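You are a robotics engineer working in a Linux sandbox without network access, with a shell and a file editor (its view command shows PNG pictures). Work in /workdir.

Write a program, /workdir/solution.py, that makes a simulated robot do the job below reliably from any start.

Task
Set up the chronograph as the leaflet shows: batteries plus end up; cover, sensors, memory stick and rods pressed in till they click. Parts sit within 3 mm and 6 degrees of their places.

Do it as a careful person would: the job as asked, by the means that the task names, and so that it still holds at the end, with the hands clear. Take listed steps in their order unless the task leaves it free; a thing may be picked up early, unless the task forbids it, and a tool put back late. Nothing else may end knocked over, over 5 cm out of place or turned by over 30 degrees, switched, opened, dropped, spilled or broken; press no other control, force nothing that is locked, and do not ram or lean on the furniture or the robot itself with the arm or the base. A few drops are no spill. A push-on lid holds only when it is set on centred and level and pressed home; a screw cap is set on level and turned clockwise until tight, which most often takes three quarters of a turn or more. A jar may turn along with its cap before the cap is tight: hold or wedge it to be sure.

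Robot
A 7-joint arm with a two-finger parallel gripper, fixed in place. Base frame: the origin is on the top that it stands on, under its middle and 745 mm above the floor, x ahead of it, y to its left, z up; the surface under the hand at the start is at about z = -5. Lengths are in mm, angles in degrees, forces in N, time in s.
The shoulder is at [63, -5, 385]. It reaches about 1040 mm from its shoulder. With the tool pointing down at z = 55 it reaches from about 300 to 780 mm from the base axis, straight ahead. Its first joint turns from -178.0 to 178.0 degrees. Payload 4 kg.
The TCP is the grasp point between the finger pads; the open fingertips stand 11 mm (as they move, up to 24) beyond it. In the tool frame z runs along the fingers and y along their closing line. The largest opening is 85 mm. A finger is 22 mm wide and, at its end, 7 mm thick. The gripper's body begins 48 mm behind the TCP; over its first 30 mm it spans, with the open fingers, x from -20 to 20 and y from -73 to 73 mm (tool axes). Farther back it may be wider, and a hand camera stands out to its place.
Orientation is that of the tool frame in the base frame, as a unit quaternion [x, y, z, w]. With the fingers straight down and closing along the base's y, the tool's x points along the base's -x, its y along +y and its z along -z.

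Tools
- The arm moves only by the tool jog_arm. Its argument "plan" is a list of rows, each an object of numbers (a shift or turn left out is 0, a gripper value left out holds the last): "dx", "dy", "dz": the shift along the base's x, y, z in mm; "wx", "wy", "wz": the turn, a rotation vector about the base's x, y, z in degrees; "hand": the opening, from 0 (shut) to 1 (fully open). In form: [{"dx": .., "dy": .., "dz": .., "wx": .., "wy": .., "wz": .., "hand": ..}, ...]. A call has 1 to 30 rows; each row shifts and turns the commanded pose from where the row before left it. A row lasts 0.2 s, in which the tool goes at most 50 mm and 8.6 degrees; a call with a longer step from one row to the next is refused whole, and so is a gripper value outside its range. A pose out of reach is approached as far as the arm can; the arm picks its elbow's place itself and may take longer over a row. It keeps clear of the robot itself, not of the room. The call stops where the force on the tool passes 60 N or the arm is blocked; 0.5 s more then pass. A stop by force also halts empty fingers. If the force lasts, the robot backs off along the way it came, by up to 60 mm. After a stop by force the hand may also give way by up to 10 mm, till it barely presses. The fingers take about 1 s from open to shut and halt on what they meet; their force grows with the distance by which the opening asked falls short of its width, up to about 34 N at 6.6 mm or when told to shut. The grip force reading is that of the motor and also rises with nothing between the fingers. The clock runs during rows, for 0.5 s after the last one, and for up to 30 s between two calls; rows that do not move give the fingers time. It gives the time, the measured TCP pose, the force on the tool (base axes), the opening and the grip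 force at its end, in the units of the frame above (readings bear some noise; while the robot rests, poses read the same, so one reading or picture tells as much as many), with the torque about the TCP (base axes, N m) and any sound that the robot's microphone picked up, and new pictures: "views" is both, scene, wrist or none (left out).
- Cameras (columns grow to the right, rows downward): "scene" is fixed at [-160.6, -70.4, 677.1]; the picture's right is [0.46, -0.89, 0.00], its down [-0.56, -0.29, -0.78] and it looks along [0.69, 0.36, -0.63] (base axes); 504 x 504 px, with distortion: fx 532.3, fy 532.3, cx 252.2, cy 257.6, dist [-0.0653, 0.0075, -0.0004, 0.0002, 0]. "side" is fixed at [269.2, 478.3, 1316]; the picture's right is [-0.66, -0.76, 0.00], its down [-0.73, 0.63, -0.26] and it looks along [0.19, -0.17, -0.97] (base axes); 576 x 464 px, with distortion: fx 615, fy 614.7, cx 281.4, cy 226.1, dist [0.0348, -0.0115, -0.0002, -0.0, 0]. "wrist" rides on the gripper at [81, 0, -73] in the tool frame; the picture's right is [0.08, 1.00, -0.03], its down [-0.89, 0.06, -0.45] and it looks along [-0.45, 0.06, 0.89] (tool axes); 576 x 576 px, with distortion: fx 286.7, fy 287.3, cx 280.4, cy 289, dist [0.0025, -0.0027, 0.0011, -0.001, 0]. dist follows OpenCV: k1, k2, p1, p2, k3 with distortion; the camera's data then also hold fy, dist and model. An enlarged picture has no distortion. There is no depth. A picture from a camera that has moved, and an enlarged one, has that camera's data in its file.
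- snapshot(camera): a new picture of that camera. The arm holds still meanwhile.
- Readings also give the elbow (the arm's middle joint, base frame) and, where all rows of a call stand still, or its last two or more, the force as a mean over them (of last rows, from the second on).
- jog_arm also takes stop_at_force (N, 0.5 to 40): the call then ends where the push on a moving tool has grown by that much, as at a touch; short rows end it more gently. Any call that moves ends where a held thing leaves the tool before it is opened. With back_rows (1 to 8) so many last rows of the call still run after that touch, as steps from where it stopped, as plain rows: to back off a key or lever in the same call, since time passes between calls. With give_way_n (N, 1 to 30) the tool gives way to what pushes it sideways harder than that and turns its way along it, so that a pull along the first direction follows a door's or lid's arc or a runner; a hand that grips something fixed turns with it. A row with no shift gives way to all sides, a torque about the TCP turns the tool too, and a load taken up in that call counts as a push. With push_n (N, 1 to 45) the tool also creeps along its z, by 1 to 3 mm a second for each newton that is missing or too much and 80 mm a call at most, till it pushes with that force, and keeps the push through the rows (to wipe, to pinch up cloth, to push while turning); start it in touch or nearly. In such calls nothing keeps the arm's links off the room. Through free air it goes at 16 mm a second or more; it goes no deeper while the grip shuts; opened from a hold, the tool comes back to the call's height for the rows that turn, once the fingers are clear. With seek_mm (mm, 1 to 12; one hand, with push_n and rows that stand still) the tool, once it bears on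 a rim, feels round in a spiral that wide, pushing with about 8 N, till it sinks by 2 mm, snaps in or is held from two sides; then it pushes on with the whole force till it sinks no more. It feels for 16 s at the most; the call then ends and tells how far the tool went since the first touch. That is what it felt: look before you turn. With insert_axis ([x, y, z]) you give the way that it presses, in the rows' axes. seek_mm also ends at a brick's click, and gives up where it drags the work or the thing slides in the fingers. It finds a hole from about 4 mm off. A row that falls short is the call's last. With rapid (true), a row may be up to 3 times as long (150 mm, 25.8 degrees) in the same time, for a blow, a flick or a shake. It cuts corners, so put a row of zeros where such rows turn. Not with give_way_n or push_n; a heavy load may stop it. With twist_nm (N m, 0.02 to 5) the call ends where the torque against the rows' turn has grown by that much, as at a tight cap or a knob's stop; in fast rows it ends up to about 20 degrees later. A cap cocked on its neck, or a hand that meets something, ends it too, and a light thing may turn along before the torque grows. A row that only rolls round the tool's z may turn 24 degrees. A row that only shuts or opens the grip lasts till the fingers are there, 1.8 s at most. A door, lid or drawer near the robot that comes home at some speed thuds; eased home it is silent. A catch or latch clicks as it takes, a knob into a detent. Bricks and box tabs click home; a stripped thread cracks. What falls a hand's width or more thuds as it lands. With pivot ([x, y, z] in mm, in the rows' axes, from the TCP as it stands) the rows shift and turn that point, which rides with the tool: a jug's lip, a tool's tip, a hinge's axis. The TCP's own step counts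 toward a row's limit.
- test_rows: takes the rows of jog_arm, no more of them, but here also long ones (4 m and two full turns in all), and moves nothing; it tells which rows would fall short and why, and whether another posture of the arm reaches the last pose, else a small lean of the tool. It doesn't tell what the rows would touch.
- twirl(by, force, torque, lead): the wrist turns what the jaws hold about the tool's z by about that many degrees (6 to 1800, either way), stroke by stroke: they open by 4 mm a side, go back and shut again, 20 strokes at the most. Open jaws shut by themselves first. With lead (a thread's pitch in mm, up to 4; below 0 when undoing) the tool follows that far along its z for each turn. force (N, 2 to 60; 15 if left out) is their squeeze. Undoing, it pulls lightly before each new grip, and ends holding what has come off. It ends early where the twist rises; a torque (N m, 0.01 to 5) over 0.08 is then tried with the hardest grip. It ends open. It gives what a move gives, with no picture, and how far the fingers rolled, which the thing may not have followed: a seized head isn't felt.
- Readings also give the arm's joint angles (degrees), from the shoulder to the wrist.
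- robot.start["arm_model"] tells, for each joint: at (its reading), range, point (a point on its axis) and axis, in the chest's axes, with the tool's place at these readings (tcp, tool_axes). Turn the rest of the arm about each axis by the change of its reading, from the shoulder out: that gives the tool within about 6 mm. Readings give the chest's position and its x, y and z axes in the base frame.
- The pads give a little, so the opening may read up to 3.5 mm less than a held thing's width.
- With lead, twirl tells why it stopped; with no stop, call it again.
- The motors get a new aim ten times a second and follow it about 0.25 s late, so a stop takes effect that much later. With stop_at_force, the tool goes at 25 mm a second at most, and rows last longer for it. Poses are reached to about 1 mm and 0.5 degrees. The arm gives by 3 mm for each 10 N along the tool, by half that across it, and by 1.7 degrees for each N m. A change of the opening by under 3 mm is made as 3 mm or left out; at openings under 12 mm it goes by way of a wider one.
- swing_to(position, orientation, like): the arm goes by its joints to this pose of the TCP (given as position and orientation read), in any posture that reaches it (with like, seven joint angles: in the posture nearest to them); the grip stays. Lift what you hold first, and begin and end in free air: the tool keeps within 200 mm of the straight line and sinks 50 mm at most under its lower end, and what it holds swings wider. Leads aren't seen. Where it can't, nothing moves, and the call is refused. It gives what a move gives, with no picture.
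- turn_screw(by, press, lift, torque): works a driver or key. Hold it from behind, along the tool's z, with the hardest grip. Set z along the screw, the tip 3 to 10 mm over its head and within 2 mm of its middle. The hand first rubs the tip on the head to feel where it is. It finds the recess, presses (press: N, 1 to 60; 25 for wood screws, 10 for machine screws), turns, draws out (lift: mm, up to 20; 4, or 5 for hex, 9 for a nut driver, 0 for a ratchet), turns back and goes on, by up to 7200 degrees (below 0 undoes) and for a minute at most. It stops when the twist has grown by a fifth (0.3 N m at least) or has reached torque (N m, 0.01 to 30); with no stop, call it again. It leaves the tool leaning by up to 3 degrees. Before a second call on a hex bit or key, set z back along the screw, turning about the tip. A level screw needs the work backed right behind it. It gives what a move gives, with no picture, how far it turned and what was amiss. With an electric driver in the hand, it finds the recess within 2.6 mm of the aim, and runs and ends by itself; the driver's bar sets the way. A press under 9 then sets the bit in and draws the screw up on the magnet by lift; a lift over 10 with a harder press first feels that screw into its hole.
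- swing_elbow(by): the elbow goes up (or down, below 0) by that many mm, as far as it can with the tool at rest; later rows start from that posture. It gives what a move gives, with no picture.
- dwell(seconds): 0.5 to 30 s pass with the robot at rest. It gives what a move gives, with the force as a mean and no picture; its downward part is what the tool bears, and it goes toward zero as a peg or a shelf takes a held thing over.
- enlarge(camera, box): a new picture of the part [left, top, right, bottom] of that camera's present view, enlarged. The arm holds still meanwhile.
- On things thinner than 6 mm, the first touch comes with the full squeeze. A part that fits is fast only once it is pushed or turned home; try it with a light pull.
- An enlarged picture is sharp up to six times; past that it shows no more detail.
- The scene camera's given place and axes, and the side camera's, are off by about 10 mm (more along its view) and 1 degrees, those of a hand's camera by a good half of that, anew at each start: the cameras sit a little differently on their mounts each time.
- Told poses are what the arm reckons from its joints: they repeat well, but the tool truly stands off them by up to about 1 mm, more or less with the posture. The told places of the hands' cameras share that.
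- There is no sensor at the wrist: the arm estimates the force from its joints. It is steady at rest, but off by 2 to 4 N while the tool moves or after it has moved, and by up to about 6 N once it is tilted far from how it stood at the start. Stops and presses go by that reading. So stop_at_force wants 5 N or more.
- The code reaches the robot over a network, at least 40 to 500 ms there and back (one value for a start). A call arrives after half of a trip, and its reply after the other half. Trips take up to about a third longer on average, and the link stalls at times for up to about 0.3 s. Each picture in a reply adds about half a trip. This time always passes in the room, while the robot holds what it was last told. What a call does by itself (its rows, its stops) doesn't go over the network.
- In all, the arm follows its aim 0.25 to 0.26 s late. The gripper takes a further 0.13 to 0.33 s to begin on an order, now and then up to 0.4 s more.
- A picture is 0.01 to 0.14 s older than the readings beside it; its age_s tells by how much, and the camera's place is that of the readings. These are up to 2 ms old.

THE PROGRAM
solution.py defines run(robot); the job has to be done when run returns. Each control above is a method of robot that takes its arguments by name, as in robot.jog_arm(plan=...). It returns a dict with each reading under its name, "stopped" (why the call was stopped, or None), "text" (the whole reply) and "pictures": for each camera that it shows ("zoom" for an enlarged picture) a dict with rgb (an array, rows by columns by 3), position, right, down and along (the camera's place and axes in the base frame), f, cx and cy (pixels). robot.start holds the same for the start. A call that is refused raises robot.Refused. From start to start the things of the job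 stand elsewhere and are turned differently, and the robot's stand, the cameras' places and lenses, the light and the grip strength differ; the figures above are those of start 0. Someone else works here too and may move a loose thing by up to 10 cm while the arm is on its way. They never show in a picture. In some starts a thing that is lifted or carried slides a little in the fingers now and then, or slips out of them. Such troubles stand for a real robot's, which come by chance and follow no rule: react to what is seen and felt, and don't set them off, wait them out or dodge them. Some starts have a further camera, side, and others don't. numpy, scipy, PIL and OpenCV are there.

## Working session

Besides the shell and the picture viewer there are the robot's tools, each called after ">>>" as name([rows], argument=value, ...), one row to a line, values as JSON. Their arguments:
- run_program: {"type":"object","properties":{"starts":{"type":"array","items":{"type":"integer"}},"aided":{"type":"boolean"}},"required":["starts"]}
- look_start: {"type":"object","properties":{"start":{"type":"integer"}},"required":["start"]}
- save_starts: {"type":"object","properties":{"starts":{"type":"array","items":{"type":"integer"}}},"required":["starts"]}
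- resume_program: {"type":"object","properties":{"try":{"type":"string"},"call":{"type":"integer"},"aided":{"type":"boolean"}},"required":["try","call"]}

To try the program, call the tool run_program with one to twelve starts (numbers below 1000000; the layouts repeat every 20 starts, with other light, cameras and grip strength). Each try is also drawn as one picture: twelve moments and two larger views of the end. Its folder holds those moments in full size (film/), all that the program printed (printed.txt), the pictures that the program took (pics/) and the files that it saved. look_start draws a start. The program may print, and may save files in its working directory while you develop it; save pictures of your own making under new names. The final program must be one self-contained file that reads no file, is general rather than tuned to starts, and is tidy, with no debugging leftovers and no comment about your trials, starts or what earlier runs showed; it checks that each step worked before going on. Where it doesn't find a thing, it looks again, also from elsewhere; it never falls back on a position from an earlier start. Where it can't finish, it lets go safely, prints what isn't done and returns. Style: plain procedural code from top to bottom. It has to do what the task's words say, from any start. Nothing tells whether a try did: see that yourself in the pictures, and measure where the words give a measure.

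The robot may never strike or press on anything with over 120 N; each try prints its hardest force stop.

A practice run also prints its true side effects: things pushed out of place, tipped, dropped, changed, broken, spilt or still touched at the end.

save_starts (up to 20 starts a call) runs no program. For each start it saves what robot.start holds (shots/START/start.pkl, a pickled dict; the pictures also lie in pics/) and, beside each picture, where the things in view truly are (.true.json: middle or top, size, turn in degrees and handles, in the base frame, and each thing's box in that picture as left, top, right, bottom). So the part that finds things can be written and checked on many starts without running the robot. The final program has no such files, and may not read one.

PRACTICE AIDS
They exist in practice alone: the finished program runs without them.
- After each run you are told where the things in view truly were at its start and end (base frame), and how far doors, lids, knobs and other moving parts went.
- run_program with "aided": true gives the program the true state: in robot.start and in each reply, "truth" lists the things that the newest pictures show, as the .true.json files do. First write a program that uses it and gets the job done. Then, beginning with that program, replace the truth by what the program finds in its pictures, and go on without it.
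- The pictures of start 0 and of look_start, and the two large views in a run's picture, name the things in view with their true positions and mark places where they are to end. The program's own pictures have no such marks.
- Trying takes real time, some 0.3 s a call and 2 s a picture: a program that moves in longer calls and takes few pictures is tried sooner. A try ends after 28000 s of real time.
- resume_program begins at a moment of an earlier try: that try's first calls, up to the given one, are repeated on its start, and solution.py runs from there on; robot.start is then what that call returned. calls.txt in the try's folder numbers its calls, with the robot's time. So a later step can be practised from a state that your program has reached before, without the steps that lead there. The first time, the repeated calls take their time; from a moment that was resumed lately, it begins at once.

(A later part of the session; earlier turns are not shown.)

```bash
cd /workdir && cat src/c_fit.py
```

```text
# ---------------------------------------------------------------- pictures

def told_camera(picture):
    pose = shift(*picture["position"])
    pose[:3, :3] = np.c_[picture["right"], picture["down"], picture["along"]]
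    return pose


def camera(picture):
    return picture["told"] @ job["camera fix"]


def pixels(picture, points):
    """Where points given in the camera's frame fall in the picture."""
    depth = np.maximum(points[..., 2:], 1.0)
    return picture["f"] * points[..., :2] / depth + [picture["cx"], picture["cy"]]


def project(picture, points):
    return pixels(picture, apply(np.linalg.inv(camera(picture)), points))


def at_height(picture, pixel, z):
    """The point at height z that is seen at this pixel."""
    pose = camera(picture)
    ray = pose[:3, :3] @ [pixel[0] - picture["cx"], pixel[1] - picture["cy"], picture["f"]]
    return pose[:3, 3] + ray * (z - pose[2, 3]) / min(ray[2], -1e-6)


def take(box):
    """An enlarged picture of this box of the hand camera's view."""
    picture = dict(job["robot"].enlarge(camera="wrist", box=[int(v) for v in box])["pictures"]["zoom"])
    job["tool"] = told_camera(picture) @ np.linalg.inv(job["mount"])
    job["pictures"] += 1
    picture.update(told=told_camera(picture), hand=hand_boxes(), number=job["pictures"],
                   tone=np.log(picture["rgb"].astype(np.float32) + 14))
    return picture


def zoom(point, radius):
    """A picture of what lies within radius of the point."""
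    lens = job["lens"]
    height, width = lens["rgb"].shape[:2]
    seen = apply(np.linalg.inv(job["tool"] @ job["mount"] @ job["camera fix"]), point)[0]
    half = lens["f"] * radius * length(seen) / max(seen[2], 1.0) ** 2
    half = int(np.clip(half, width / 12, min(width, height) / 2))
    u, v = np.clip(pixels(lens, seen), half, [width - half, height - half]).astype(int)
    return take([u - half, v - half, u + half, v + half])


def sample(image, places):
    flat = places.reshape(-1, places.shape[-2], 2).astype(np.float32)
    values = cv2.remap(image, flat, None, cv2.INTER_LINEAR)
    return values.reshape(places.shape[:-1] + image.shape[2:])


def slopes(picture, blur, places, normals):
    """The colour steps across and along the given edge normals, at these places."""
    blur = 1.5 ** max(0, round(np.log(max(blur, 1.0)) / np.log(1.5)))
    key, kept = (picture["number"], blur), job["slopes"]
    if key not in kept:
        if len(kept) > 24:
            del kept[next(iter(kept))]
        smooth = cv2.GaussianBlur(picture["tone"], (0, 0), blur)
        kept[key] = [cv2.Sobel(smooth, -1, *order, scale=blur / 3.2) for order in ((1, 0), (0, 1))]
    right, down = (sample(image, places) for image in kept[key])
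    x, y = normals[..., :1].astype(np.float32), normals[..., 1:].astype(np.float32)
    return right * x + down * y, down * x - right * y


def hand_boxes():
    """The fingers, the palm and the held part as boxes that hide things from the camera."""
    tool, half, tip = job["tool"], job["opening"] / 2, fingertip(job["opening"])
    boxes = [(tool @ shift(z=-100), np.array([40, 75, 52]), None)]
    for side in (-1, 1):
        boxes.append((tool @ shift(0, side * (half + 5), tip - 19), np.array([12.5, 6.5, 20.5]), None))
        boxes.append((tool @ shift(0, side * (half + 18), tip - 58), np.array([20, 20, 24]), None))
    if job["held"]:
        boxes.append((tool @ job["in hand"], size_of(job["held"]["kind"]) / 2 + 1.5, job["held"]))
    return boxes


def sight_clear(eyes, points, boxes):
    """Which lines from the eyes to the points pass by all the boxes."""
    frames, half = np.linalg.inv([box[0] for box in boxes]), np.array([box[1] for box in boxes])[:, None]
    start = apply(frames, eyes)
    way = apply(frames, points) - start + 1e-9
    low, high = (-half - start) / way, (half - start) / way
    enter, leave = np.minimum(low, high).max(-1), np.maximum(low, high).min(-1)
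    return np.all((enter > leave) | (leave < 0) | (enter > 1 - 1.0 / length(way)), axis=0)


def unhidden(eyes, points, own=None, boxes=()):
    """Which points have nothing known between them and the eye, but for the thing own and its riders."""
    boxes = list(boxes) + [(shift(*middle), np.array(size) / 2, None) for middle, size in STAND]
    boxes += [(thing["pose"], size_of(thing["kind"]) / 2, thing["on"]) for thing in known() if thing is not own]
    return sight_clear(eyes, points, [box for box in boxes if own is None or box[2] is not own])


def in_view(picture, points, own=None):
    places = project(picture, points)
    inside = np.all((places > 3) & (places < np.array(picture["rgb"].shape[1::-1]) - 4), axis=-1)
    return inside & unhidden(camera(picture)[None, :3, 3], points, own, picture["hand"])


# ---------------------------------------------------------------- the edges that a thing shows
# An edge point is a row: place (3), direction (3), and +1 or -1 where a mark is darker or
# lighter than what surrounds it, else 0.

def line(start, end, count, shade=0):
    start, end = np.array(start, float), np.array(end, float)
    steps = ((np.arange(count) + 0.75) / (count + 0.5))[:, None]
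    return np.c_[start + steps * (end - start), np.tile(np.r_[unit(end - start), shade], (count, 1))]


def circle(x, y, z, diameter, count, shade=0):
    angle = np.arange(count) * 360 / count
    c, s, one = cos(angle), sin(angle), np.ones(count)
    return np.c_[x + diameter / 2 * c, y + diameter / 2 * s, z * one, -s, c, 0 * one, shade * one]


def rectangle(x, y, z, long, wide, step, shade=0):
    corners = np.array([[-1, -1, 0], [1, -1, 0], [1, 1, 0], [-1, 1, 0], [-1, -1, 0]])
    corners = corners * [long / 2, wide / 2, 0] + [x, y, z]
    return np.vstack([line(a, b, max(3, int(length(b - a) / step)), shade) for a, b in zip(corners, corners[1:])])


def box_outline(size, rounding, eye, step, z=0.0):
    """The silhouette of a box with rounded edges whose middle lies at height z."""
    half, axes, middle, rows = np.array(size) / 2, np.eye(3), np.array([0, 0, z]), [np.zeros((0, 7))]
    eye = eye - middle
    for k, i, j in ((0, 1, 2), (1, 2, 0), (2, 0, 1)):
        for a, b in ((1, 1), (1, -1), (-1, 1), (-1, -1)):
            if (a * eye[i] > half[i]) != (b * eye[j] > half[j]):
                core = a * (half[i] - rounding) * axes[i] + b * (half[j] - rounding) * axes[j]
                out = unit((eye - core)[j] * axes[i] - (eye - core)[i] * axes[j])
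                edge = middle + core + rounding * out * np.sign(a * out[i] + b * out[j])
                reach = (half[k] - rounding) * axes[k]
                squeeze = np.sqrt(max(0.0, 1 - unit(eye - core)[k] ** 2))
                rows.append(line(edge - reach, edge + reach, int(size[k] * squeeze / step)))
    return np.vstack(rows)


def round_outline(diameter, low, high, eye, count, rims=(True, True)):
    """The two sides of a cylinder, and what shows of its lower and upper rim."""
    radius, away = diameter / 2, length(eye[:2])
    rows = [np.zeros((0, 7))]
    if away > 1.5 * radius:
        for side in (-1, 1):
            x, y = turn("z", bearing(eye) + side * np.degrees(np.arccos(radius / away)))[:2, 0] * radius
            rows.append(line((x, y, low), (x, y, high), int(count * min(1.0, 2 * away / length(eye)))))
    for z, faces_eye, wanted in ((low, eye[2] < low, rims[0]), (high, eye[2] > high, rims[1])):
        rim = circle(0, 0, z, diameter, 32)
        if wanted:
            rows.append(rim if faces_eye else rim[rim[:, :2] @ eye[:2] > radius * (radius + 0.04 * length(eye))])
    return np.vstack(rows)


BASE_MARKS = np.vstack(
    [circle(x, y, 18, 12.7, 20, 1) for x in (-115, 115) for y in (-38, 38)]
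    + [rectangle(x, 0, 18, 30.9, 36.6, 5, 1) for x in (-115, 115)]
    + [rectangle(x, 0, 18.4, 12.2, 36.2, 5) for x in (-140, 140)]
    + [circle(x, 22, 23, 15, 20, 1) for x in (-30, 0, 30)]
    + [rectangle(-25, -32, 18.3, 67.7, 23.2, 4, -1), rectangle(55, -30, 18, 12.6, 5.1, 2, 1),
       rectangle(0, 0, 18, 299.7, 109.8, 9)])
LEAFLET_MARKS = np.vstack([rectangle(0, 0, 1, 404, 294, 16, -1), rectangle(96.8, -103.6, 1, 112, 64.4, 8, 1)])
BLOCK_MARKS = np.vstack([circle(27.5, y, 12, 15.4, 20, 1) for y in (-27.5, 27.5, 82.5)])


def outline(kind, eye):
    """The edge points of a thing at its nominal size, seen from eye in its own frame."""
    if kind == "base":
        return BASE_MARKS
    if kind == "block":
        return np.vstack([BLOCK_MARKS, box_outline(SIZE[kind], 0, eye, 9)])
    if kind == "leaflet":
        return LEAFLET_MARKS
    if kind == "battery":
        return np.vstack([round_outline(14, -25, 8, eye, 12, (True, False)),
                          round_outline(14, 8, 23.4, eye, 3, (eye[2] > 8, True))])
    if kind == "rod" and eye[2] - 57 < 0.55 * length(eye[:2]):
        return np.vstack([round_outline(12, -72, 56, eye, 44, (False, False))[::2],
                          round_outline(10.5, -73, 57, eye, 0, (True, eye[2] < 57))[::3],
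                          round_outline(8, 59, 70.5, eye, 9, (False, False)),
                          round_outline(4.5, 71, 73, eye, 0, (False, eye[2] < 73))[::3]])
    if kind == "rod":
        shaft = round_outline(12, -72, 55, eye, 12)[::2]
        behind_pin = (shaft[:, 2] > 54.9) & (shaft[:, :2] @ unit(eye[:2]) < -4) & (length(eye[:2]) > 0.1 * eye[2])
        pin = round_outline(8, 55, 71, eye, 14)
        near_rim = (pin[:, 2] > 70.9) & (pin[:, :2] @ eye[:2] > 16)
        return np.vstack([shaft[~behind_pin], pin[~near_rim]])
    if kind == "stick":
        plug = box_outline((12, 4.5, 12), 0, eye, 1.5, z=-17)
        plug = plug[sight_clear(eye[None], plug[:, :3], [(shift(z=6), (9, 4.5, 17.5))])]
        return np.vstack([plug, box_outline((18, 9, 34), 2.0, eye, 1.5, z=6)])
    if kind == "cover":
        return box_outline(SIZE[kind], 1.0, eye, 3.5)
    if kind == "screen":
        holes = [circle(0, y, 7, 9.2, 24, 1) for y in (-38, 38) if eye[2] > 7]
        return np.vstack(holes + [box_outline(SIZE[kind], 1.0, eye, 5)])
    window = [rectangle(0, 0, 15.3, 8, 26, 2)] if unit(eye - [0, 0, 15])[2] > 0.25 else []
    return np.vstack(window + [box_outline(SIZE[kind], 1.5, eye, 3)])


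# ---------------------------------------------------------------- fitting edges to pictures

def stretch(scale):
    return np.diag([scale, scale, scale, 1.0])


def scaled(kind, pose):
    return pose @ stretch(size_of(kind)[0] / SIZE[kind][0])


def seen_edges(picture, thing, view, most=1000):
    """A thing's visible edge points with their pixels, normals and pixels per mm.

    view leads from the thing's nominal frame to the camera's.
    """
    eye, inward = np.linalg.inv(view)[:3, 3], np.linalg.inv(scaled(thing["kind"], thing["pose"]))
    edges = outline(thing["kind"], eye)
    boxes = [(inward @ scaled(one["kind"], one["pose"]), np.array(SIZE[one["kind"]]) / 2) for one in riders(thing)]
    if boxes:
        edges = edges[sight_clear(eye[None], edges[:, :3], boxes)]
    edges = edges[::1 + len(edges) // most]
    total = len(edges)
    edges = edges[in_view(picture, apply(camera(picture) @ view, edges[:, :3]), thing)]
    points = apply(view, edges[:, :3])
    places = pixels(picture, points)
    along = unit(pixels(picture, apply(view, edges[:, :3] + 0.1 * edges[:, 3:6])) - places)
    return {"points": edges[:, :3], "shade": edges[:, 6], "places": places, "total": total,
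            "normals": np.c_[-along[:, 1], along[:, 0]], "density": picture["f"] / np.maximum(points[:, 2], 1.0)}


def edge_strength(picture, edges, places, blur):
    """How strongly an edge of the expected direction and shade shows at places (point, place, 2)."""
    across, along = slopes(picture, blur, places, edges["normals"][:, None])
    shade = edges["shade"][:, None]
    strength = np.where(shade == 0, length(across), shade * across.sum(-1) / np.sqrt(3))
    return np.maximum(strength - length(along), 0)


def match_edges(picture, thing, view, span):
    """Adds to the seen edges the strongest step within span mm of each."""
    edges = seen_edges(picture, thing, view)
    if len(edges["points"]) < 4:
        return None
    density = np.median(edges["density"])
    reach = max(span * density, 2.5)
    steps = np.linspace(-reach, reach, 41)
    places = edges["places"][:, None] + steps[:, None] * edges["normals"][:, None]
    strength = edge_strength(picture, edges, places, max(reach / 7, 0.2 * density))
    best = np.argmax(strength * (1 - 0.4 * (steps / reach) ** 2), axis=1)
    peak = strength[np.arange(len(best)), best]
    near = np.abs(steps - steps[best][:, None]) <= max(reach / 4, 1.5)
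    share = np.maximum(strength - 0.6 * peak[:, None], 0) * near + 1e-9
    offset = (share * steps).sum(1) / share.sum(1)
    edges["found"] = edges["places"] + offset[:, None] * edges["normals"]
    edges["weight"] = peak ** 2 / (peak ** 2 + 0.12 ** 2) * (best > 0) * (best < 40)
    edges["agrees"] = (np.abs(offset) < max(0.5 * density, 1.0)) & (peak > 0.07)
    return edges


def fit(pictures, thing, views, slack, spans):
    """Finds the numbers x for which views(x), one view a picture, lay a thing's edges on the pictures'.

    slack tells how far each number may be from 0. Gives x, the share of the visible edge points
    that agree, and the count of those.
    """
    slack = np.array(slack, float)
    x = np.zeros(len(slack))

    def match_all(span):
        matches = [match_edges(picture, thing, view, span) for picture, view in zip(pictures, views(x * slack))]
        return [(index, match) for index, match in enumerate(matches) if match]

    def misses(numbers):
        now = views(numbers * slack)
        return np.concatenate([
            ((pixels(pictures[i], apply(now[i], m["points"])) - m["found"]) * m["normals"]).sum(1) / m["density"]
            for i, m in matches])

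    for span in spans:
        matches = match_all(span)
        if not matches:
            return x * slack, 0.0, 0
        weight = np.concatenate([match["weight"] for _, match in matches])
        noise = np.concatenate([np.maximum(span / 4, 0.5 / match["density"]) for _, match in matches])
        miss = misses(x)
        slope = np.array([(misses(x + step) - miss) / 1e-3 for step in 1e-3 * np.eye(len(x))]).T
        change = np.zeros(len(x))
        for _ in range(8):
            trust = weight / (noise ** 2 + (miss + slope @ change) ** 2) / 4
            change = -np.linalg.solve((slope.T * trust) @ slope + np.eye(len(x)), (slope.T * trust) @ miss + x)
        x = x + change
    agrees = np.concatenate([match["agrees"] for _, match in match_all(1.5)] + [[False]])
    return x * slack, agrees.mean(), int(agrees.sum())


def refine(pictures, thing, pose, slack=(5, 5, 0, 0, 0, 5), spans=(3, 2, 1.2, 0.8)):
    """Fits a thing's pose; slack is that of its shift and turn in base axes."""
    def views(x):
        return [np.linalg.inv(camera(picture)) @ scaled(thing["kind"], moved(pose, x)) for picture in pictures]

    x, share, count = fit(pictures, thing, views, slack, spans)
    return moved(pose, x), share * min(1.0, count / 20)


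def slide(picture, thing, pose, span):
    """Shifts a pose on its level, by up to span mm, to where its edges show best. Gives a score too."""
    edges = seen_edges(picture, thing, np.linalg.inv(camera(picture)) @ scaled(thing["kind"], pose), most=130)
    if len(edges["points"]) < 12:
        return 0.0, pose
    steps = np.linspace(-span, span, 15) * np.median(edges["density"])
    shifts = grid(steps, steps).T
    strength = edge_strength(picture, edges, edges["places"][:, None] + shifts, 0.7 * (steps[1] - steps[0]))
    scores = (strength / (strength + 0.25)).sum(0) / (len(strength) + 0.15 * edges["total"])
    anchor = apply(scaled(thing["kind"], pose), edges["points"]).mean(0)
    place = at_height(picture, project(picture, anchor)[0] + shifts[np.argmax(scores)], anchor[2])
    return scores.max(), shift(*place - anchor) @ pose
```

```bash
cd /workdir && cat src/d_find.py; cat dev/hooks.py dev/drop.py; cat sm.sh sd.sh lg.sh rep.py; cat dev/t_lie.py dev/t_fall.py; ls; ls runs 2>/dev/null | tail -30
```

```text
# ---------------------------------------------------------------- finding things

RED, GREEN, BLUE, YELLOW = (1, -1, 0), (-0.8, 1, -0.2), (-1, 0, 1), (0.8, 0.7, -1)
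DARK, LIGHT = (-0.7, -0.3, 0), (0.3, 0.7, 0)
PATCHES = {  # what catches the eye on a thing: its colour, radius and place, and how sure that place is
    "base": [(RED, 9, (140, 0, 18), 16), (GREEN, 9, (-140, 0, 18), 16), (LIGHT, 14, (-25, -32, 18), 24)],
    "leaflet": [(DARK, 40, (96.8, -103.6, 1), 35)],
    "block": [(YELLOW, 9, (27.5, -82.5, 29), 10), (DARK, 7, (27.5, 27.5, 12), 8)],
    "screen": [(DARK, 4.5, (0, 38, 7), 6)], "cover": [(DARK, 28, (0, 0, 0), 28)],
    "green sensor": [(GREEN, 19, (0, 0, 0), 12)], "red sensor": [(RED, 19, (0, 0, 0), 12)],
    "battery": [(BLUE, 8, (0, 0, -8), 8)], "stick": [(YELLOW, 9, (0, 0, 6), 10)], "rod": [(DARK, 5, (0, 0, 63), 8)],
}
LEAST_TINT = {"green sensor": 0.45, "red sensor": 0.5, "battery": 0.25, "stick": 0.3, "cover": -0.3}
SURE = 0.32  # the merit from which on a close look proves a find
LIKELY = 0.25  # the same for looks from several sides
FAIR = 0.2  # the merit that bears out a thing where it is expected


def patches(picture, colour, radius):
    """The pixels at which round patches of that colour stand out most, each with its contrast."""
    eye = camera(picture)
    shrink = max(1.0, radius * picture["f"] * -eye[2, 2] / (eye[2, 3] - job["table"]) / 4)
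    small = cv2.resize(picture["tone"] @ np.float32(colour), None, None, 1 / shrink, 1 / shrink, cv2.INTER_AREA)
    small = cv2.GaussianBlur(small, (0, 0), 1.6)
    ring = [np.pad(small, 9, "edge")[9 + int(v):, 9 + int(u):][:len(small), :small.shape[1]]
            for u, v in circle(0, 0, 0, 17, 12)[:, :2]]
    contrast = cv2.GaussianBlur(small - np.sort(ring, axis=0)[8], (0, 0), 1.2)
    rows, columns = np.nonzero((contrast == cv2.dilate(contrast, np.ones((9, 9)))) & (contrast > 0.1))
    found = [(contrast[v, u], (np.array([u, v]) + 0.5) * shrink - 0.5) for v, u in zip(rows, columns)]
    return sorted(found, key=lambda patch: -patch[0])[:40]


def rests(kind, fallen):
    """The poses in which a thing can rest on the level z = 0, but for its turn about z."""
    turns = [turn("x", 60 if kind == "leaflet" else 0)]
    if fallen:
        turns += [turn("y", 90)] + ([] if kind in ("battery", "rod", "screen") else [turn("x", 90), turn("x", 180)])
    return [shift(z=np.abs(rest[2, :3]) @ size_of(kind) / 2) @ rest for rest in turns]


def level_at(point):
    """The height of what a thing dropped there comes to lie on."""
    for thing in known():
        half = size_of(thing["kind"]) / 2
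        within = np.all(np.abs(apply(np.linalg.inv(thing["pose"]), point)[0, :2]) < half[:2])
        if within and thing["kind"] in ("base", "block"):
            return thing["pose"][2, 3] + half[2]
    return job["table"]


def leads(pictures, kind, patch, fallen):
    """Where such a patch shows, the most striking first, each with the pose that puts the patch at the origin."""
    colour, radius, place, span = patch
    seen = [(contrast, pixel, picture) for picture in pictures for contrast, pixel in patches(picture, colour, radius)]
    seen.sort(key=lambda one: -one[0] / (150 + outside(at_height(one[2], one[1], job["table"]))))
    found = []
    for rest in rests(kind, fallen):
        anchor, kept = apply(scaled(kind, rest), place)[0], []
        for _, pixel, picture in seen:
            level = level_at(at_height(picture, pixel, job["table"] + 30 + anchor[2])) if fallen else job["table"]
            point = at_height(picture, pixel, level + anchor[2])
            twins = [other["told"] for other, at, _ in kept if length(at - point) < span + 6]
            fresh = len(twins) < 2 and all(length(gap(twin, picture["told"])) > 20 for twin in twins)
            if fresh and length(point[:2]) < 1100 and in_view(picture, point[None])[0]:
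                kept.append((picture, point, shift(*-anchor) @ rest))
                if len(kept) > 6 + len(pictures):
                    break
        found += kept
    return found


def examine(picture, thing, poses, span, slack=(8, 8, 0, 0, 0, 8)):
    """The best fit near these poses, and its merit: about 0.5 where the thing is there."""
    tries = sorted((slide(picture, thing, pose, span) for pose in poses), key=lambda one: -one[0])
    spans = [width for width in (9, 6, 4) if width < span / 2] + [3, 2, 1.2, 0.8]
    fits = [refine([picture], thing, pose, slack, spans) for _, pose in tries[:2]]
    merits = [share * slide(picture, thing, pose, 0.7)[0] for pose, share in fits]
    return max(merits), fits[np.argmax(merits)][0]


def colour_suits(picture, thing, pose):
    """Whether a thing shows more of its own colour than the picture as a whole does."""
    if thing["kind"] not in LEAST_TINT:
        return True
    colour, _, place, _ = PATCHES[thing["kind"]][0]
    pose = scaled(thing["kind"], pose) @ shift(*place)
    facing = min(SIZE[thing["kind"]]) / 2 * unit(apply(np.linalg.inv(pose), camera(picture)[:3, 3])[0, :2])
    points = apply(pose, [(*facing, z) for z in range(-14, 7, 4)])
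    points = points[in_view(picture, points, thing)]
    least = np.median(picture["tone"][::8, ::8] @ colour) + LEAST_TINT[thing["kind"]]
    return len(points) > 0 and np.median(sample(picture["tone"], project(picture, points)) @ colour) > least


def sightings(pictures, thing, fallen=False, height_slack=0):
    """Poses at which the pictures may show a thing, as (merit, pose, picture), the best first."""
    kind, found = thing["kind"], []
    for patch in PATCHES[kind]:
        for picture, point, rest in leads(pictures, kind, patch, fallen):
            across = length((np.abs(rest[:3, :3]) @ size_of(kind))[:2])
            count = 1 if kind in ROUND and rest[2, 2] > 0.9 else int(np.clip(across / 2, 25, 75))
            poses = shift(*point) @ turn("z", np.arange(count) * 360 / count) @ rest
            merit, pose = examine(picture, thing, poses, patch[3], (8, 8, height_slack, 0, 0, 8))
            if merit > 0.08 and colour_suits(picture, thing, pose) and vacant(thing, pose):
                found.append((merit, pose, picture))
    return sorted(found, key=lambda one: -one[0] / (500 + outside(one[1][:3, 3])))


def vacant(thing, pose, taken=()):
    """Whether a pose lies apart from those of the thing's like, and from the taken ones."""
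    kind = thing["kind"]
    taken = list(taken) + [other["pose"] for other in known() if other["kind"] == kind and other is not thing]
    return all(length(gap(pose, other)[:3]) > (10 if kind in ROUND else 20) for other in taken)


def candidates(pictures, thing, fallen=False, height_slack=0):
    """The best sighting at each place."""
    kept = []
    for merit, pose, picture in sightings(pictures, thing, fallen, height_slack):
        if vacant(thing, pose, [one[1] for one in kept]):
            kept.append((merit, pose, picture))
    #D log('candidates', thing['kind'], len(pictures), [(round(m, 2), p[:3, 3].round().astype(int).tolist()) for m, p, _ in kept[:4]])
    return kept


def right_way_up(pictures, cover, pose):
    """The cover's outline is the same either way up; its open side is the one that shows far darker than the rest."""
    pose, shades = max((pose, pose @ turn("x", 180)), key=lambda one: one[2, 2]), {}
    for angle in (0, 90, 180, 270):
        face = pose @ turn("x", angle)
        points = apply(scaled("cover", face), [(x, 0, 16) for x in (-20, 0, 20)])
        seen = [sample(picture["rgb"], project(picture, points)).mean() for picture in pictures
                if unit(camera(picture)[:3, 3] - points[1]) @ face[:3, 2] > 0.15
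                and in_view(picture, points, cover).all()]
        if seen:
            shades[angle] = np.mean(seen)
    unseen = 0.22 * max(shades.values(), default=0)
    return pose @ turn("x", 180 * (shades.get(0, unseen) < shades.get(180, unseen)))


def lie_of(pictures, part):
    """The merit and the pose of a part that pictures from several sides show, be it standing, lying or leaning."""
    kind, fits = part["kind"], [(0.0, 0.0, part["pose"])]
    guesses = [(pose, picture) for _, pose, picture in sightings(pictures, part, fallen=True)[:10]]
    for pose, picture in guesses + [(part["pose"], picture) for picture in pictures[:1]]:
        ray = camera(picture)[:3, 3] - pose[:3, 3]
        ray = ray / ray[2]
        raised = [shift(*ray * (job["table"] + z - foot(kind, pose))) @ pose for z in range(0, 75, 5)]
        free = max(raised, key=lambda one: sum(slide(picture, part, one, 3)[0] for picture in pictures))
        flat = shift(*ray * (level_at(free[:3, 3]) - foot(kind, free))) @ free
        for start, slack, odds in ((flat, (4, 4, 0, 0, 0, 4), 1.0), (free, (5, 5, 5, 20, 20, 8), 0.88)):
            fitted = refine(pictures, part, start, slack, (7, 5, 4, 3, 2, 2))[0]
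            merit = np.mean([examine(picture, part, [fitted], 1.5, (1, 1, 0, 0, 0, 1))[0] for picture in pictures])
            detail = sum(len(outline(kind, apply(np.linalg.inv(fitted), camera(picture)[:3, 3])[0]))
                         for picture in pictures)
            if vacant(part, fitted) and any(colour_suits(picture, part, fitted) for picture in pictures):
                fits.append((odds * merit * detail ** 0.4, merit, fitted))
    _, merit, pose = max(fits, key=lambda one: one[0])
    #D DBG['fits'] = fits
    if kind == "cover":
        pose = right_way_up(pictures, part, pose)
    #D log('lie_of', kind, round(merit, 2), pose[:3, 3], 'up', pose[2, :3], 'foot', round(foot(kind, pose) - job['table'], 1))
    return merit, pose


# ---------------------------------------------------------------- looking about

def survey(again=False):
    """Pictures of the whole table from high above; again, from other places than at first."""
    places = [(-80, 320), (-48, 380), (-16, 430), (16, 430), (48, 430), (80, 400)]
    if again:
        places = [(-100, 290), (-64, 270), (-32, 340), (0, 430), (32, 330), (64, 430)]
    pictures = []
    for azimuth, out in places[::1 if job["joints"][0] < 10 else -1]:
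        if go_to_one((shift(*SHOULDER[:2]) @ turn("z", azimuth) @ shift(out, 0, 440) @ downward(90, 26))[None]):
            width = job["lens"]["rgb"].shape[1]
            pictures += [take(width * np.array([left, 0.12, left + 0.5, 0.62])) for left in (0, 0.25, 0.5)]
    return pictures


def look_at(point, radius, earlier=()):
    """A list with one picture of a place, from where it shows well and otherwise than in the earlier pictures."""
    heading, tilt, distance = grid(np.arange(0, 360, 30), (-15, 0, 12), (370, 480, 620))
    poses = viewing(point, heading, tilt, distance)
    eyes, lowest = (poses @ job["mount"])[:, :3, 3], apply(poses, moving_balls()[:, :3])[..., 2].min(-1)
    cost = np.where(lowest > job["table"] + 215, distance / 250 + np.abs(tilt) / 30, np.inf)
    for spot in point + np.vstack([circle(0, 0, 0, 0.7 * radius, 6)[:, :3], np.zeros(3)]):
        cost += 0.8 * ~unhidden(eyes, spot[None])
    for picture in earlier:
        cost += 6 * np.maximum(0, 1 - length(unit(eyes - point) - unit(camera(picture)[:3, 3] - point)) / 0.9) ** 2
    return [zoom(point, radius)] if go_to_one(poses, cost) else []


def look_round(point, radius):
    """Pictures of the ground round a point, from three sides."""
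    wide, close = [], []
    for _ in range(3):
        for picture in look_at(point, radius, wide):
            wide.append(picture)
            close += [zoom(point + spot, 0.6 * radius) for spot in circle(0, 0, 0, 1.1 * radius, 4)[:, :3]]
    return close


def pin_down(part, point):
    """Looks at a point from three sides, and notes how the part lies there. Tells whether it shows there."""
    for _ in range(2):
        pictures = []
        for _ in range(3):
            pictures += look_at(point, length(size_of(part["kind"])) / 2 + 40, pictures)
        merit, pose = lie_of(pictures, part)
        if merit < 0.15 or length(pose[:3, 3] - point) < 20:
            break
        point = pose[:3, 3]
    if merit > LIKELY:
        put(part, pose)
        claim(part["kind"], pose)
        part["depth"] = max(0.0, level_at(pose[:3, 3]) - foot(part["kind"], pose))
    return merit > LIKELY


def search(pictures, thing):
    """Finds an upright thing that the pictures hint at, if a closer look bears that out. Tells whether it did."""
    kind = thing["kind"]
    for hint, pose, _ in candidates(pictures, thing)[:3]:
        if hint > SURE:
            claim(kind, pose)
        close = []
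        for _ in range(int(hint > 0.1) + int(hint > FAIR)):
            close += look_at(pose[:3, 3], length(size_of(kind)) / 2 + 35, close)
            for merit, found, _ in candidates(close[-1:], thing)[:1]:
                if merit > SURE:
                    put(thing, found)
                    claim(kind, found)
                    return True
    return False


def search_about(point, thing):
    """Looks for a thing round a point, then all over the table. A part may have fallen over."""
    reach = length(size_of(thing["kind"])) / 2
    for look in (lambda: look_at(point, reach + 130), lambda: look_round(point, 280), lambda: survey(True), survey):
        if thing["kind"] not in STEPS:
            found = search(look(), thing)
        else:
            found = any(pin_down(thing, pose[:3, 3]) for _, pose, _ in candidates(look(), thing, fallen=True)[:3])
        if found:
            return True
    return False


def find_unscaled(pictures, thing, scale):
    """Finds a thing of unknown scale, which follows from its standing on the table."""
    for merit, pose, picture in candidates(pictures, thing, height_slack=25)[:1]:
        if merit > FAIR:
            eye = camera(picture)[:3, 3]
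            factor = (eye[2] - job["table"]) / (eye[2] - pose[2, 3] + rests(thing["kind"], False)[0][2, 3])
            job[scale] *= factor
            put(thing, shift(*(factor - 1) * (pose[:3, 3] - eye)) @ pose)
            return True
    return False


def views_of_base(base):
    """Close pictures of the base with the hand turned and tilted in many ways."""
    pictures, top = [], apply(scaled("base", base["pose"]), [0, 0, 18])[0]
    for heading, tilt, distance in ((130, 8, 290), (60, 20, 300), (0, 0, 290), (-60, 35, 310), (-130, 8, 290)):
        aside, lean, back = grid((0, -20, 20), (0, -10, 10, -20), (0, 50, 100))
        poses = viewing(top, bearing(top - SHOULDER) + heading + aside, tilt + lean, distance + back)
        if go_to_one(poses, np.abs(aside) / 20 + np.abs(lean) / 10 + back / 50):
            pictures.append(zoom(top, 185))
    return pictures


def calibrate(base, pictures, felt=None):
    """Finds the camera's true place on the hand, the kit's scale and the table's height from views of the base.

    felt is the height of the base's top, where that is known by touch.
    """
    seen = []
    for picture in pictures:
        pose = slide(picture, base, slide(picture, base, base["pose"], 30)[1], 10)[1]
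        pose, share = refine([picture], base, pose, (10, 10, 25, 2, 2, 3), (8, 6, 4, 3, 2, 1.2, 0.8))
        edges = seen_edges(picture, base, np.linalg.inv(camera(picture)) @ scaled("base", pose))
        if share > 0.6 and len(edges["points"]) > 0.45 * edges["total"]:
            seen.append((picture, edges))
    if len(seen) < 5:
        return False
    slack = np.array([5, 5, 12, 0.7, 0.7, 0.7, 15, 15, 15, 0, 0, 3, 0.05])

    def misses(numbers):
        x, rows = numbers * slack, [numbers]
        pose = scaled("base", moved(base["pose"], x[6:12])) @ stretch(1 + x[12])
        rows.append([0 if felt is None else 10 * (apply(pose, [0, 0, 18])[0, 2] - felt)])
        for picture, edges in seen:
            view = np.linalg.inv(camera(picture) @ nudge(x)) @ pose
            miss = pixels(picture, apply(view, edges["points"])) - edges["places"]
            rows.append(0.2 * (miss / edges["density"][:, None]).ravel())
        return np.concatenate(rows)

    best = least_squares(misses, np.zeros(len(slack))).x * slack
    job["camera fix"] = job["camera fix"] @ nudge(best)
    job["scale"] *= 1 + best[12]
    base["pose"] = moved(base["pose"], best[6:12])
    job["table"] = base["pose"][2, 3] - size_of("base")[2] / 2
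    return True


def settle_heights(base, pictures):
    """Feels the height of the base's top, and corrects the camera and all heights by it."""
    spot, table = apply(scaled("base", base["pose"]), [74, 5, 18])[0], job["table"]
    tool, _ = touch(spot, base)
    if tool is not None:
        felt = spot[2] + above(tool)
        glide(shift(z=50) @ tool, 10)
        calibrate(base, pictures, felt)
        #D log('felt', felt - spot[2], job['table'] - table)
        for thing in job["things"]:
            if thing is not base:
                thing["pose"] = shift(z=job["table"] - table) @ thing["pose"]


def take_stock():
    """Finds the base, the leaflet and the parts. Gives what is missing, if anything."""
    base, leaflet, pictures = new_thing("base"), new_thing("leaflet"), []
    job["base"] = base
    for again in (False, True):
        pictures += survey(again)
        base["lost"] = leaflet["lost"] = True
        found = [find_unscaled(pictures, base, "scale"), find_unscaled(pictures, leaflet, "leaflet scale")]
        base_views = pictures + views_of_base(base) if all(found) else []
        if calibrate(base, base_views):
            break
    else:
        return "leaflet" if leaflet["lost"] else "base"
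    leaflet["lost"] = True
    find_unscaled(pictures, leaflet, "leaflet scale")
    for thing in (base, leaflet):
        thing["lost"] = False
        claim(thing["kind"], thing["pose"])
    middle = base["pose"][:3, 3]
    for kind in ["green sensor", "red sensor", "block", "screen", "screen", "cover"] + ["battery"] * 3:
        thing = new_thing(kind)
        for inside, x, y, depth in IN_BLOCK if kind == "block" else ():
            place = np.array([x, y, 12 - depth + SIZE[inside][2] / 2]) * job["scale"]
            new_thing(inside, shift(*place), thing, depth * job["scale"])
        if not search(pictures, thing):
            pictures += look_round(middle, 300)
            if not search(pictures, thing) and not search_about(base["pose"][:3, 3], thing):
                return kind
        if kind == "block":
            middle = thing["pose"][:3, 3]
    settle_heights(base, base_views)
    return None



# ======== development hooks
import pickle as _pk, time as _tm, re as _re
np.set_printoptions(precision=2,suppress=True,linewidth=170)
NAMES={'chronograph base':'base','chronograph parts block':'block','chronograph leaflet':'leaflet','battery':'battery','battery cover':'cover','green sensor':'green sensor','red sensor':'red sensor','memory stick':'stick','screen rod':'rod','light screen':'screen'}
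DBG={'n':0,'pics':[],'f':None,'truth':None,'tag':''}
def log(*a):
    if DBG['f'] is None: DBG['f']=open('log.txt','w')
    print(_re.sub(r'np.float\d+\((.*?)\)',r'\1',' '.join(map(str,a))),file=DBG['f'],flush=True)
class _Spy:
    def __init__(s,r): s.r=r; s.start=r.start; s.Refused=r.Refused
    def __getattr__(s,name):
        def call(**kw):
            try: r=getattr(s.r,name)(**kw)
            except s.Refused as e:
                log('   REFUSED',name,str(e)[:300],np.array(kw.get('like',0)),np.array(kw.get('position',0))); raise
            DBG['n']+=1
            if r.get('truth'): DBG['truth']=r['truth']
            if 'position' in r:
                std=('time_s','position','orientation','contact_force','mean force','torque','gripper_width','grasp_force','joint','elbow','chest')
                ex=[l[:200] for l in r['text'].split('\n') if not l.startswith(std)]
                ex=[_re.sub('; the commanded pose.*','',l).replace('the force on the tool changed by as much as was asked','touch') for l in ex]
                o={k:v for k,v in kw.items() if k not in('plan','position','orientation','like','insert_axis')}
                if 'plan' in kw: o['d']=[round(sum(x.get(k,0) for x in kw['plan']),1) for k in('dx','dy','dz')]
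                log('  #%d %.0fs'%(DBG['n'],r['time_s']),name[:5],*[f'{k}={v}' for k,v in o.items()],'->',r['position'],'F',r['contact_force'],'w',r['gripper_width'],*(['q',np.round(r['joint angles']).astype(int)] if name=='swing_to' else []),*ex)
            return r
        return call
_take=take
def take(box):
    import inspect
    p=_take(box)
    tag='/'.join(f.function for f in inspect.stack(0)[1:4] if f.function not in('zoom','<listcomp>','w'))
    d={k:v for k,v in p.items() if k not in('tone','slopes','rgb','hand')}
    d.update(n=DBG['n'],tag=tag,truth=DBG['truth'],state=_pk.loads(_pk.dumps({k:v for k,v in job.items() if k not in('robot','lens','slopes','slopes of')})))
    p['n']=DBG['n']
    DBG['pics'].append(d); log('  #%d pic'%DBG['n'],tag)
    return p
_run=run
def run(robot):
    t=_tm.time()
    try: _run(_Spy(robot))
    finally:
        _pk.dump(DBG['pics'],open('log.pkl','wb')); log('real',round(_tm.time()-t),'cpu',round(_tm.process_time()))

# ======== development: let parts fall on the way to test recovery
_swing=swing; DROP={'rng':None}
def swing(q,pose):
    part=job['held']
    if DROP['rng'] is None: DROP['rng']=np.random.default_rng(int(job['lens']['rgb'].sum()))
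    rng=DROP['rng']
    if part and 'fate' not in part:
        part['fate']=int(rng.integers(0,2)) if rng.random()<{'battery':.5,'rod':.5,'screen':.15,'cover':.6,'stick':.8}.get(part['kind'],.4) else -1
    if part and part['fate']>0 and length(gap(job['tool'],pose)[:2])<30: part['fate']-=1
    elif part and part['fate']>=0:
        part['fate']=-1; m=job['joints']+(q-job['joints'])*rng.random()
        if not _swing(m,tool_at(m)): return False
        log('!! DROP',part['kind'],(job['tool']@job['in hand'])[:3,3])
        set_opening(job['opening']+4); set_opening(0)
        return False
    return _swing(q,pose)
_mount=mount
def mount(kind,seat):
    ok=_mount(kind,seat)
    if not ok:
        log('!! MOUNT FAILED',kind); print('failed',kind)
        if job['held'] and not put_aside(job['held']): return False
        for t in job['things']:
            if t['kind']==kind and t.get('fate') and t['on'] is not job['base']: job['things']=[o for o in job['things'] if o is not t]
    return True
# summary of run logs: bash sm.sh RUNPREFIX
for d in /workdir/runs/$1*; do echo "--- $(basename $d): $(tail -1 $d/printed.txt | cut -c1-100)"; python3 - $d/log.txt <<'P' | cut -c1-1500
import sys,re
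o=[];n=''
for l in open(sys.argv[1]):
    l=l.rstrip()
    if l.startswith('  #'):
        n=l.split()[0]
        for w in re.findall(r'heard: (?!snap)[a-z, ]+|stopped[^:]*: (?!touch|it sank).{0,50}',l): o.append(n+' '+re.sub(r'stopped[^:]*: ','STOP ',w))
    elif l.startswith('== fetch'): o.append('|'+l[9:12]+n+'('+re.sub(r'.*\[([^,\]]*).*',r'\1',l)+')')
    elif 'REFUSED' in l: o.append('@R')
    elif l.startswith('!! no route'): o.append('@N')
    elif l.startswith('!!'): o.append('!'+l.strip()[3:24])
    elif l.startswith('seek'): o.append('s')
    elif l.startswith('pressed'): o.append('P%.0f'%abs(float(l.split('[')[2].split(']')[0].split()[-1]))+('' if l.endswith('True') else 'X'))
    elif l.startswith('close_look'): o.append(re.search(r' 0?(\.\d+) \[',l).group(1))
    elif l.startswith(('real',)): o.append(l)
s=' '.join(o)
print(re.sub(r'(@[RN] )+',lambda m:'[refused%d noroute%d] '%(m.group().count('R'),m.group().count('N')),s))
P
done
# summary of recoveries: bash sd.sh RUNPREFIX
for d in /workdir/runs/$1*; do echo "--- $(basename $d): $(tail -1 $d/printed.txt | cut -c1-100)"; python3 - $d/log.txt <<'P' | cut -c1-${2:-900}
import sys,re
o=[[]];n=''
for l in open(sys.argv[1]):
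    l=re.sub(r' +',' ',l.rstrip()) if not l.startswith('  #') else l; a=o[-1].append
    if l.startswith('  #'):
        n=l.split()[0]
        for w in re.findall(r'heard: (?!snap|thud)[a-z, ]+|stopped[^:]*: (?!touch|it sank).{0,30}',l): a(n+' '+re.sub(r'stopped[^:]*: ','STOP ',w))
    elif l.startswith('== fetch'): a('|'+l[9:12]+n+'('+re.sub(r'.*\[([^,\]]*).*',r'\1',l)+')')
    elif 'REFUSED' in l: a('@R')
    elif l.startswith('!! no route'): a('@N')
    elif l.startswith('!! find_again') or l.startswith('!! dropped'): pass
    elif l.startswith('!!'):
        a('!'+re.sub(r'\.\d+','',l.strip()[3:])[:28 if 'DROP' in l else 12])
        if 'MOUNT' in l: o.append([])
    elif l.startswith('lie_of'):
        m=re.search(r' (0\.\d+) .*up \[(.*)\] foot (.*)',l); a('L%s%s'%(n,m[1][1:])+(' up(%s)f%.0f'%(','.join('%.1f'%float(v) for v in m[2].split()).replace('0.0','0').replace('1.0','1').replace('-0,','0,'),float(m[3])) if float(m[1])>.15 else ''))
    elif l.startswith('seek'): a('s')
    elif l.startswith('SEATED'): a('OK'); o.append([])
    elif l.startswith('pressed'): a('P%.0f'%abs(float(l.split('[')[2].split(']')[0].split()[-1]))+('' if l.endswith('True') else 'X'))
    elif l.startswith('close_look'): a(re.search(r' 0?(\.\d+) \[',l).group(1))
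    elif l.startswith(('real',)): a(l)
short=[]
for s in map(' '.join,o):
    s=re.sub(r'(@[RN] )+',lambda m:'[ref%d nor%d] '%(m.group().count('R'),m.group().count('N')),s)
    if '!' in s or 'L#' in s or 'STOP' in s or s.count('|')>1: print(s)
    else: short.append(re.sub(r'#\d+| OK','',s))
print(' '.join(short))
P
done
# bash lg.sh RUNDIRSUFFIX from to [grep -v pattern]
d=$(ls -d /workdir/runs/*$1 | tail -1)
awk -v a=$2 -v b=$3 '/^  #/{n=substr($1,2)+0} n>=a&&n<=b' $d/log.txt | grep -v -E "${4:-zzzz}" | sed -E 's/ [0-9]+s (jog_a|swing)/ \1/; s/stop_at_force/saf/; s/jog_a //; s/  +/ /g; s/, /,/g' | cut -c1-190
def rep(f,*pairs):
    s=open('/workdir/src/'+f).read()
    for a,b in zip(pairs[::2],pairs[1::2]):
        if isinstance(a,tuple):
            i=s.index(a[0]); j=s.index(a[1],i+1) if a[1] else len(s); s=s[:i]+b+s[j:]
        else:
            assert s.count(a)==1,(f,a,s.count(a)); s=s.replace(a,b)
    open('/workdir/src/'+f,'w').write(s)
# lie_of on logged pin_down pictures against truth: python3 dev/t_lie.py KIND|all RUN ...
exec(open('/workdir/dev/dbg.py').read())
import re,time
for r in sys.argv[2:]:
    L=load(r); d=sorted(glob.glob(f'/workdir/runs/*{r}'))[-1]; ns=[]; out=[]; last=None
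    for l in open(d+'/log.txt'):
        m=re.match(r'  #(\d+) pic look_at/pin_down',l)
        if m: ns.append(int(m[1]))
        if l.startswith('lie_of'):
            kind=re.match(r'lie_of ([a-z ]+) ',l)[1]; these,ns=ns,[]
            if sys.argv[1]!='all' and kind not in sys.argv[1].split(',') or not these: continue
            P=[use(L[n]) for n in these]
            parts=[t for t in job['things'] if t['kind']==kind and not t['on']]
            aim=at_height(P[0],(288,288),job['table']+10)
            part=min(parts,key=lambda t:(not t['lost'],length(t['pose'][:3,3]-aim)))
            T=[t for p in P for t in p['truth'] if NAMES.get(t['name'])==kind and vacant(part,shift(*t['centre'])) and np.all(np.abs(project(P[0],np.array(t['centre'],float))-288)<260)]
            key=(kind,T and T[0]['tilt'],T and T[0]['centre'][2],part['lost'])
            if key==last and kind=='cover': continue
            last=key
            m,pose=lie_of(P,part); t=min(T,key=lambda t:length(t['centre']-pose[:3,3]),default=None)
            out.append('%s#%d %.2f '%(kind[:3],these[-1],m)+('none' if t is None else 'e%.0f t%d/%d'%(length(t['centre']-pose[:3,3]),np.degrees(np.arccos(np.clip(pose[2,2],-1,1))),t['tilt'])))
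    print(r,' | '.join(out),flush=True)
# plans for fallen parts from logged states: RUN n kind ...
exec(open('/workdir/dev/dbg.py').read())
import time
for a in sys.argv[1:]:
    if ':' not in a: L=load(a); continue
    n,kind=a.split(':'); p=use(L[min(k for k in L if k>=int(n))])
    for part in [t for t in job['things'] if kind in t['kind'] and t['pose'][2,2]<.99]:
        seat=STEPS[part['kind']]['seats'][0]
        for step in range(4):
            t=time.time(); P=plans(part,seat)
            print(n,kind,part['pose'][:3,3].round(),'up',part['pose'][2,:3],len(P),[(round(float(q['cost']),1),'R' if q['rough'] else 'D' if q['direct'] else 'T',q['tool'][2,:3].round(2).tolist(),int(q['width'])) for q in P[:1]],'%.1fs'%(time.time()-t))
            if not P or P[0]['direct'] and P[0]['cost']<19: break
            job['held']=part; job['in hand']=np.linalg.inv(P[0]['tool'])@part['pose']; job['opening']=P[0]['width']
            t=time.time(); S,later=free_spots(part,P[0]['frames'][0])
            c=way_costs(setting_ways(S@np.linalg.inv(job['in hand']),0),hand_balls(job['opening']+9),[part])[0]
            i=np.argmin(c+later); print('   aside',len(S),np.isfinite(c).sum(),c[i].round(1),later[i].round(1),'%.1fs'%(time.time()-t))
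            part['pose']=S[i]; job['held']=None
build.py
dev
lg.sh
mont.py
old
par.sh
pics
rep.py
runs
sd.sh
shots
sm.sh
solution.py
src
start0
tr.py
view.py
010_start39
011_start20
011_start21
012_start21
012_start22
012_start23
012_start24
013_start20
014_start23
015_start23
016_start23
017_start21
017_start23
017_start24
017_start25
018_start24
019_start26
019_start27
019_start28
019_start29
019_start30
019_start31
020_start32
020_start33
021_start32
021_start33
022_start34
022_start35
022_start36
022_start37
```

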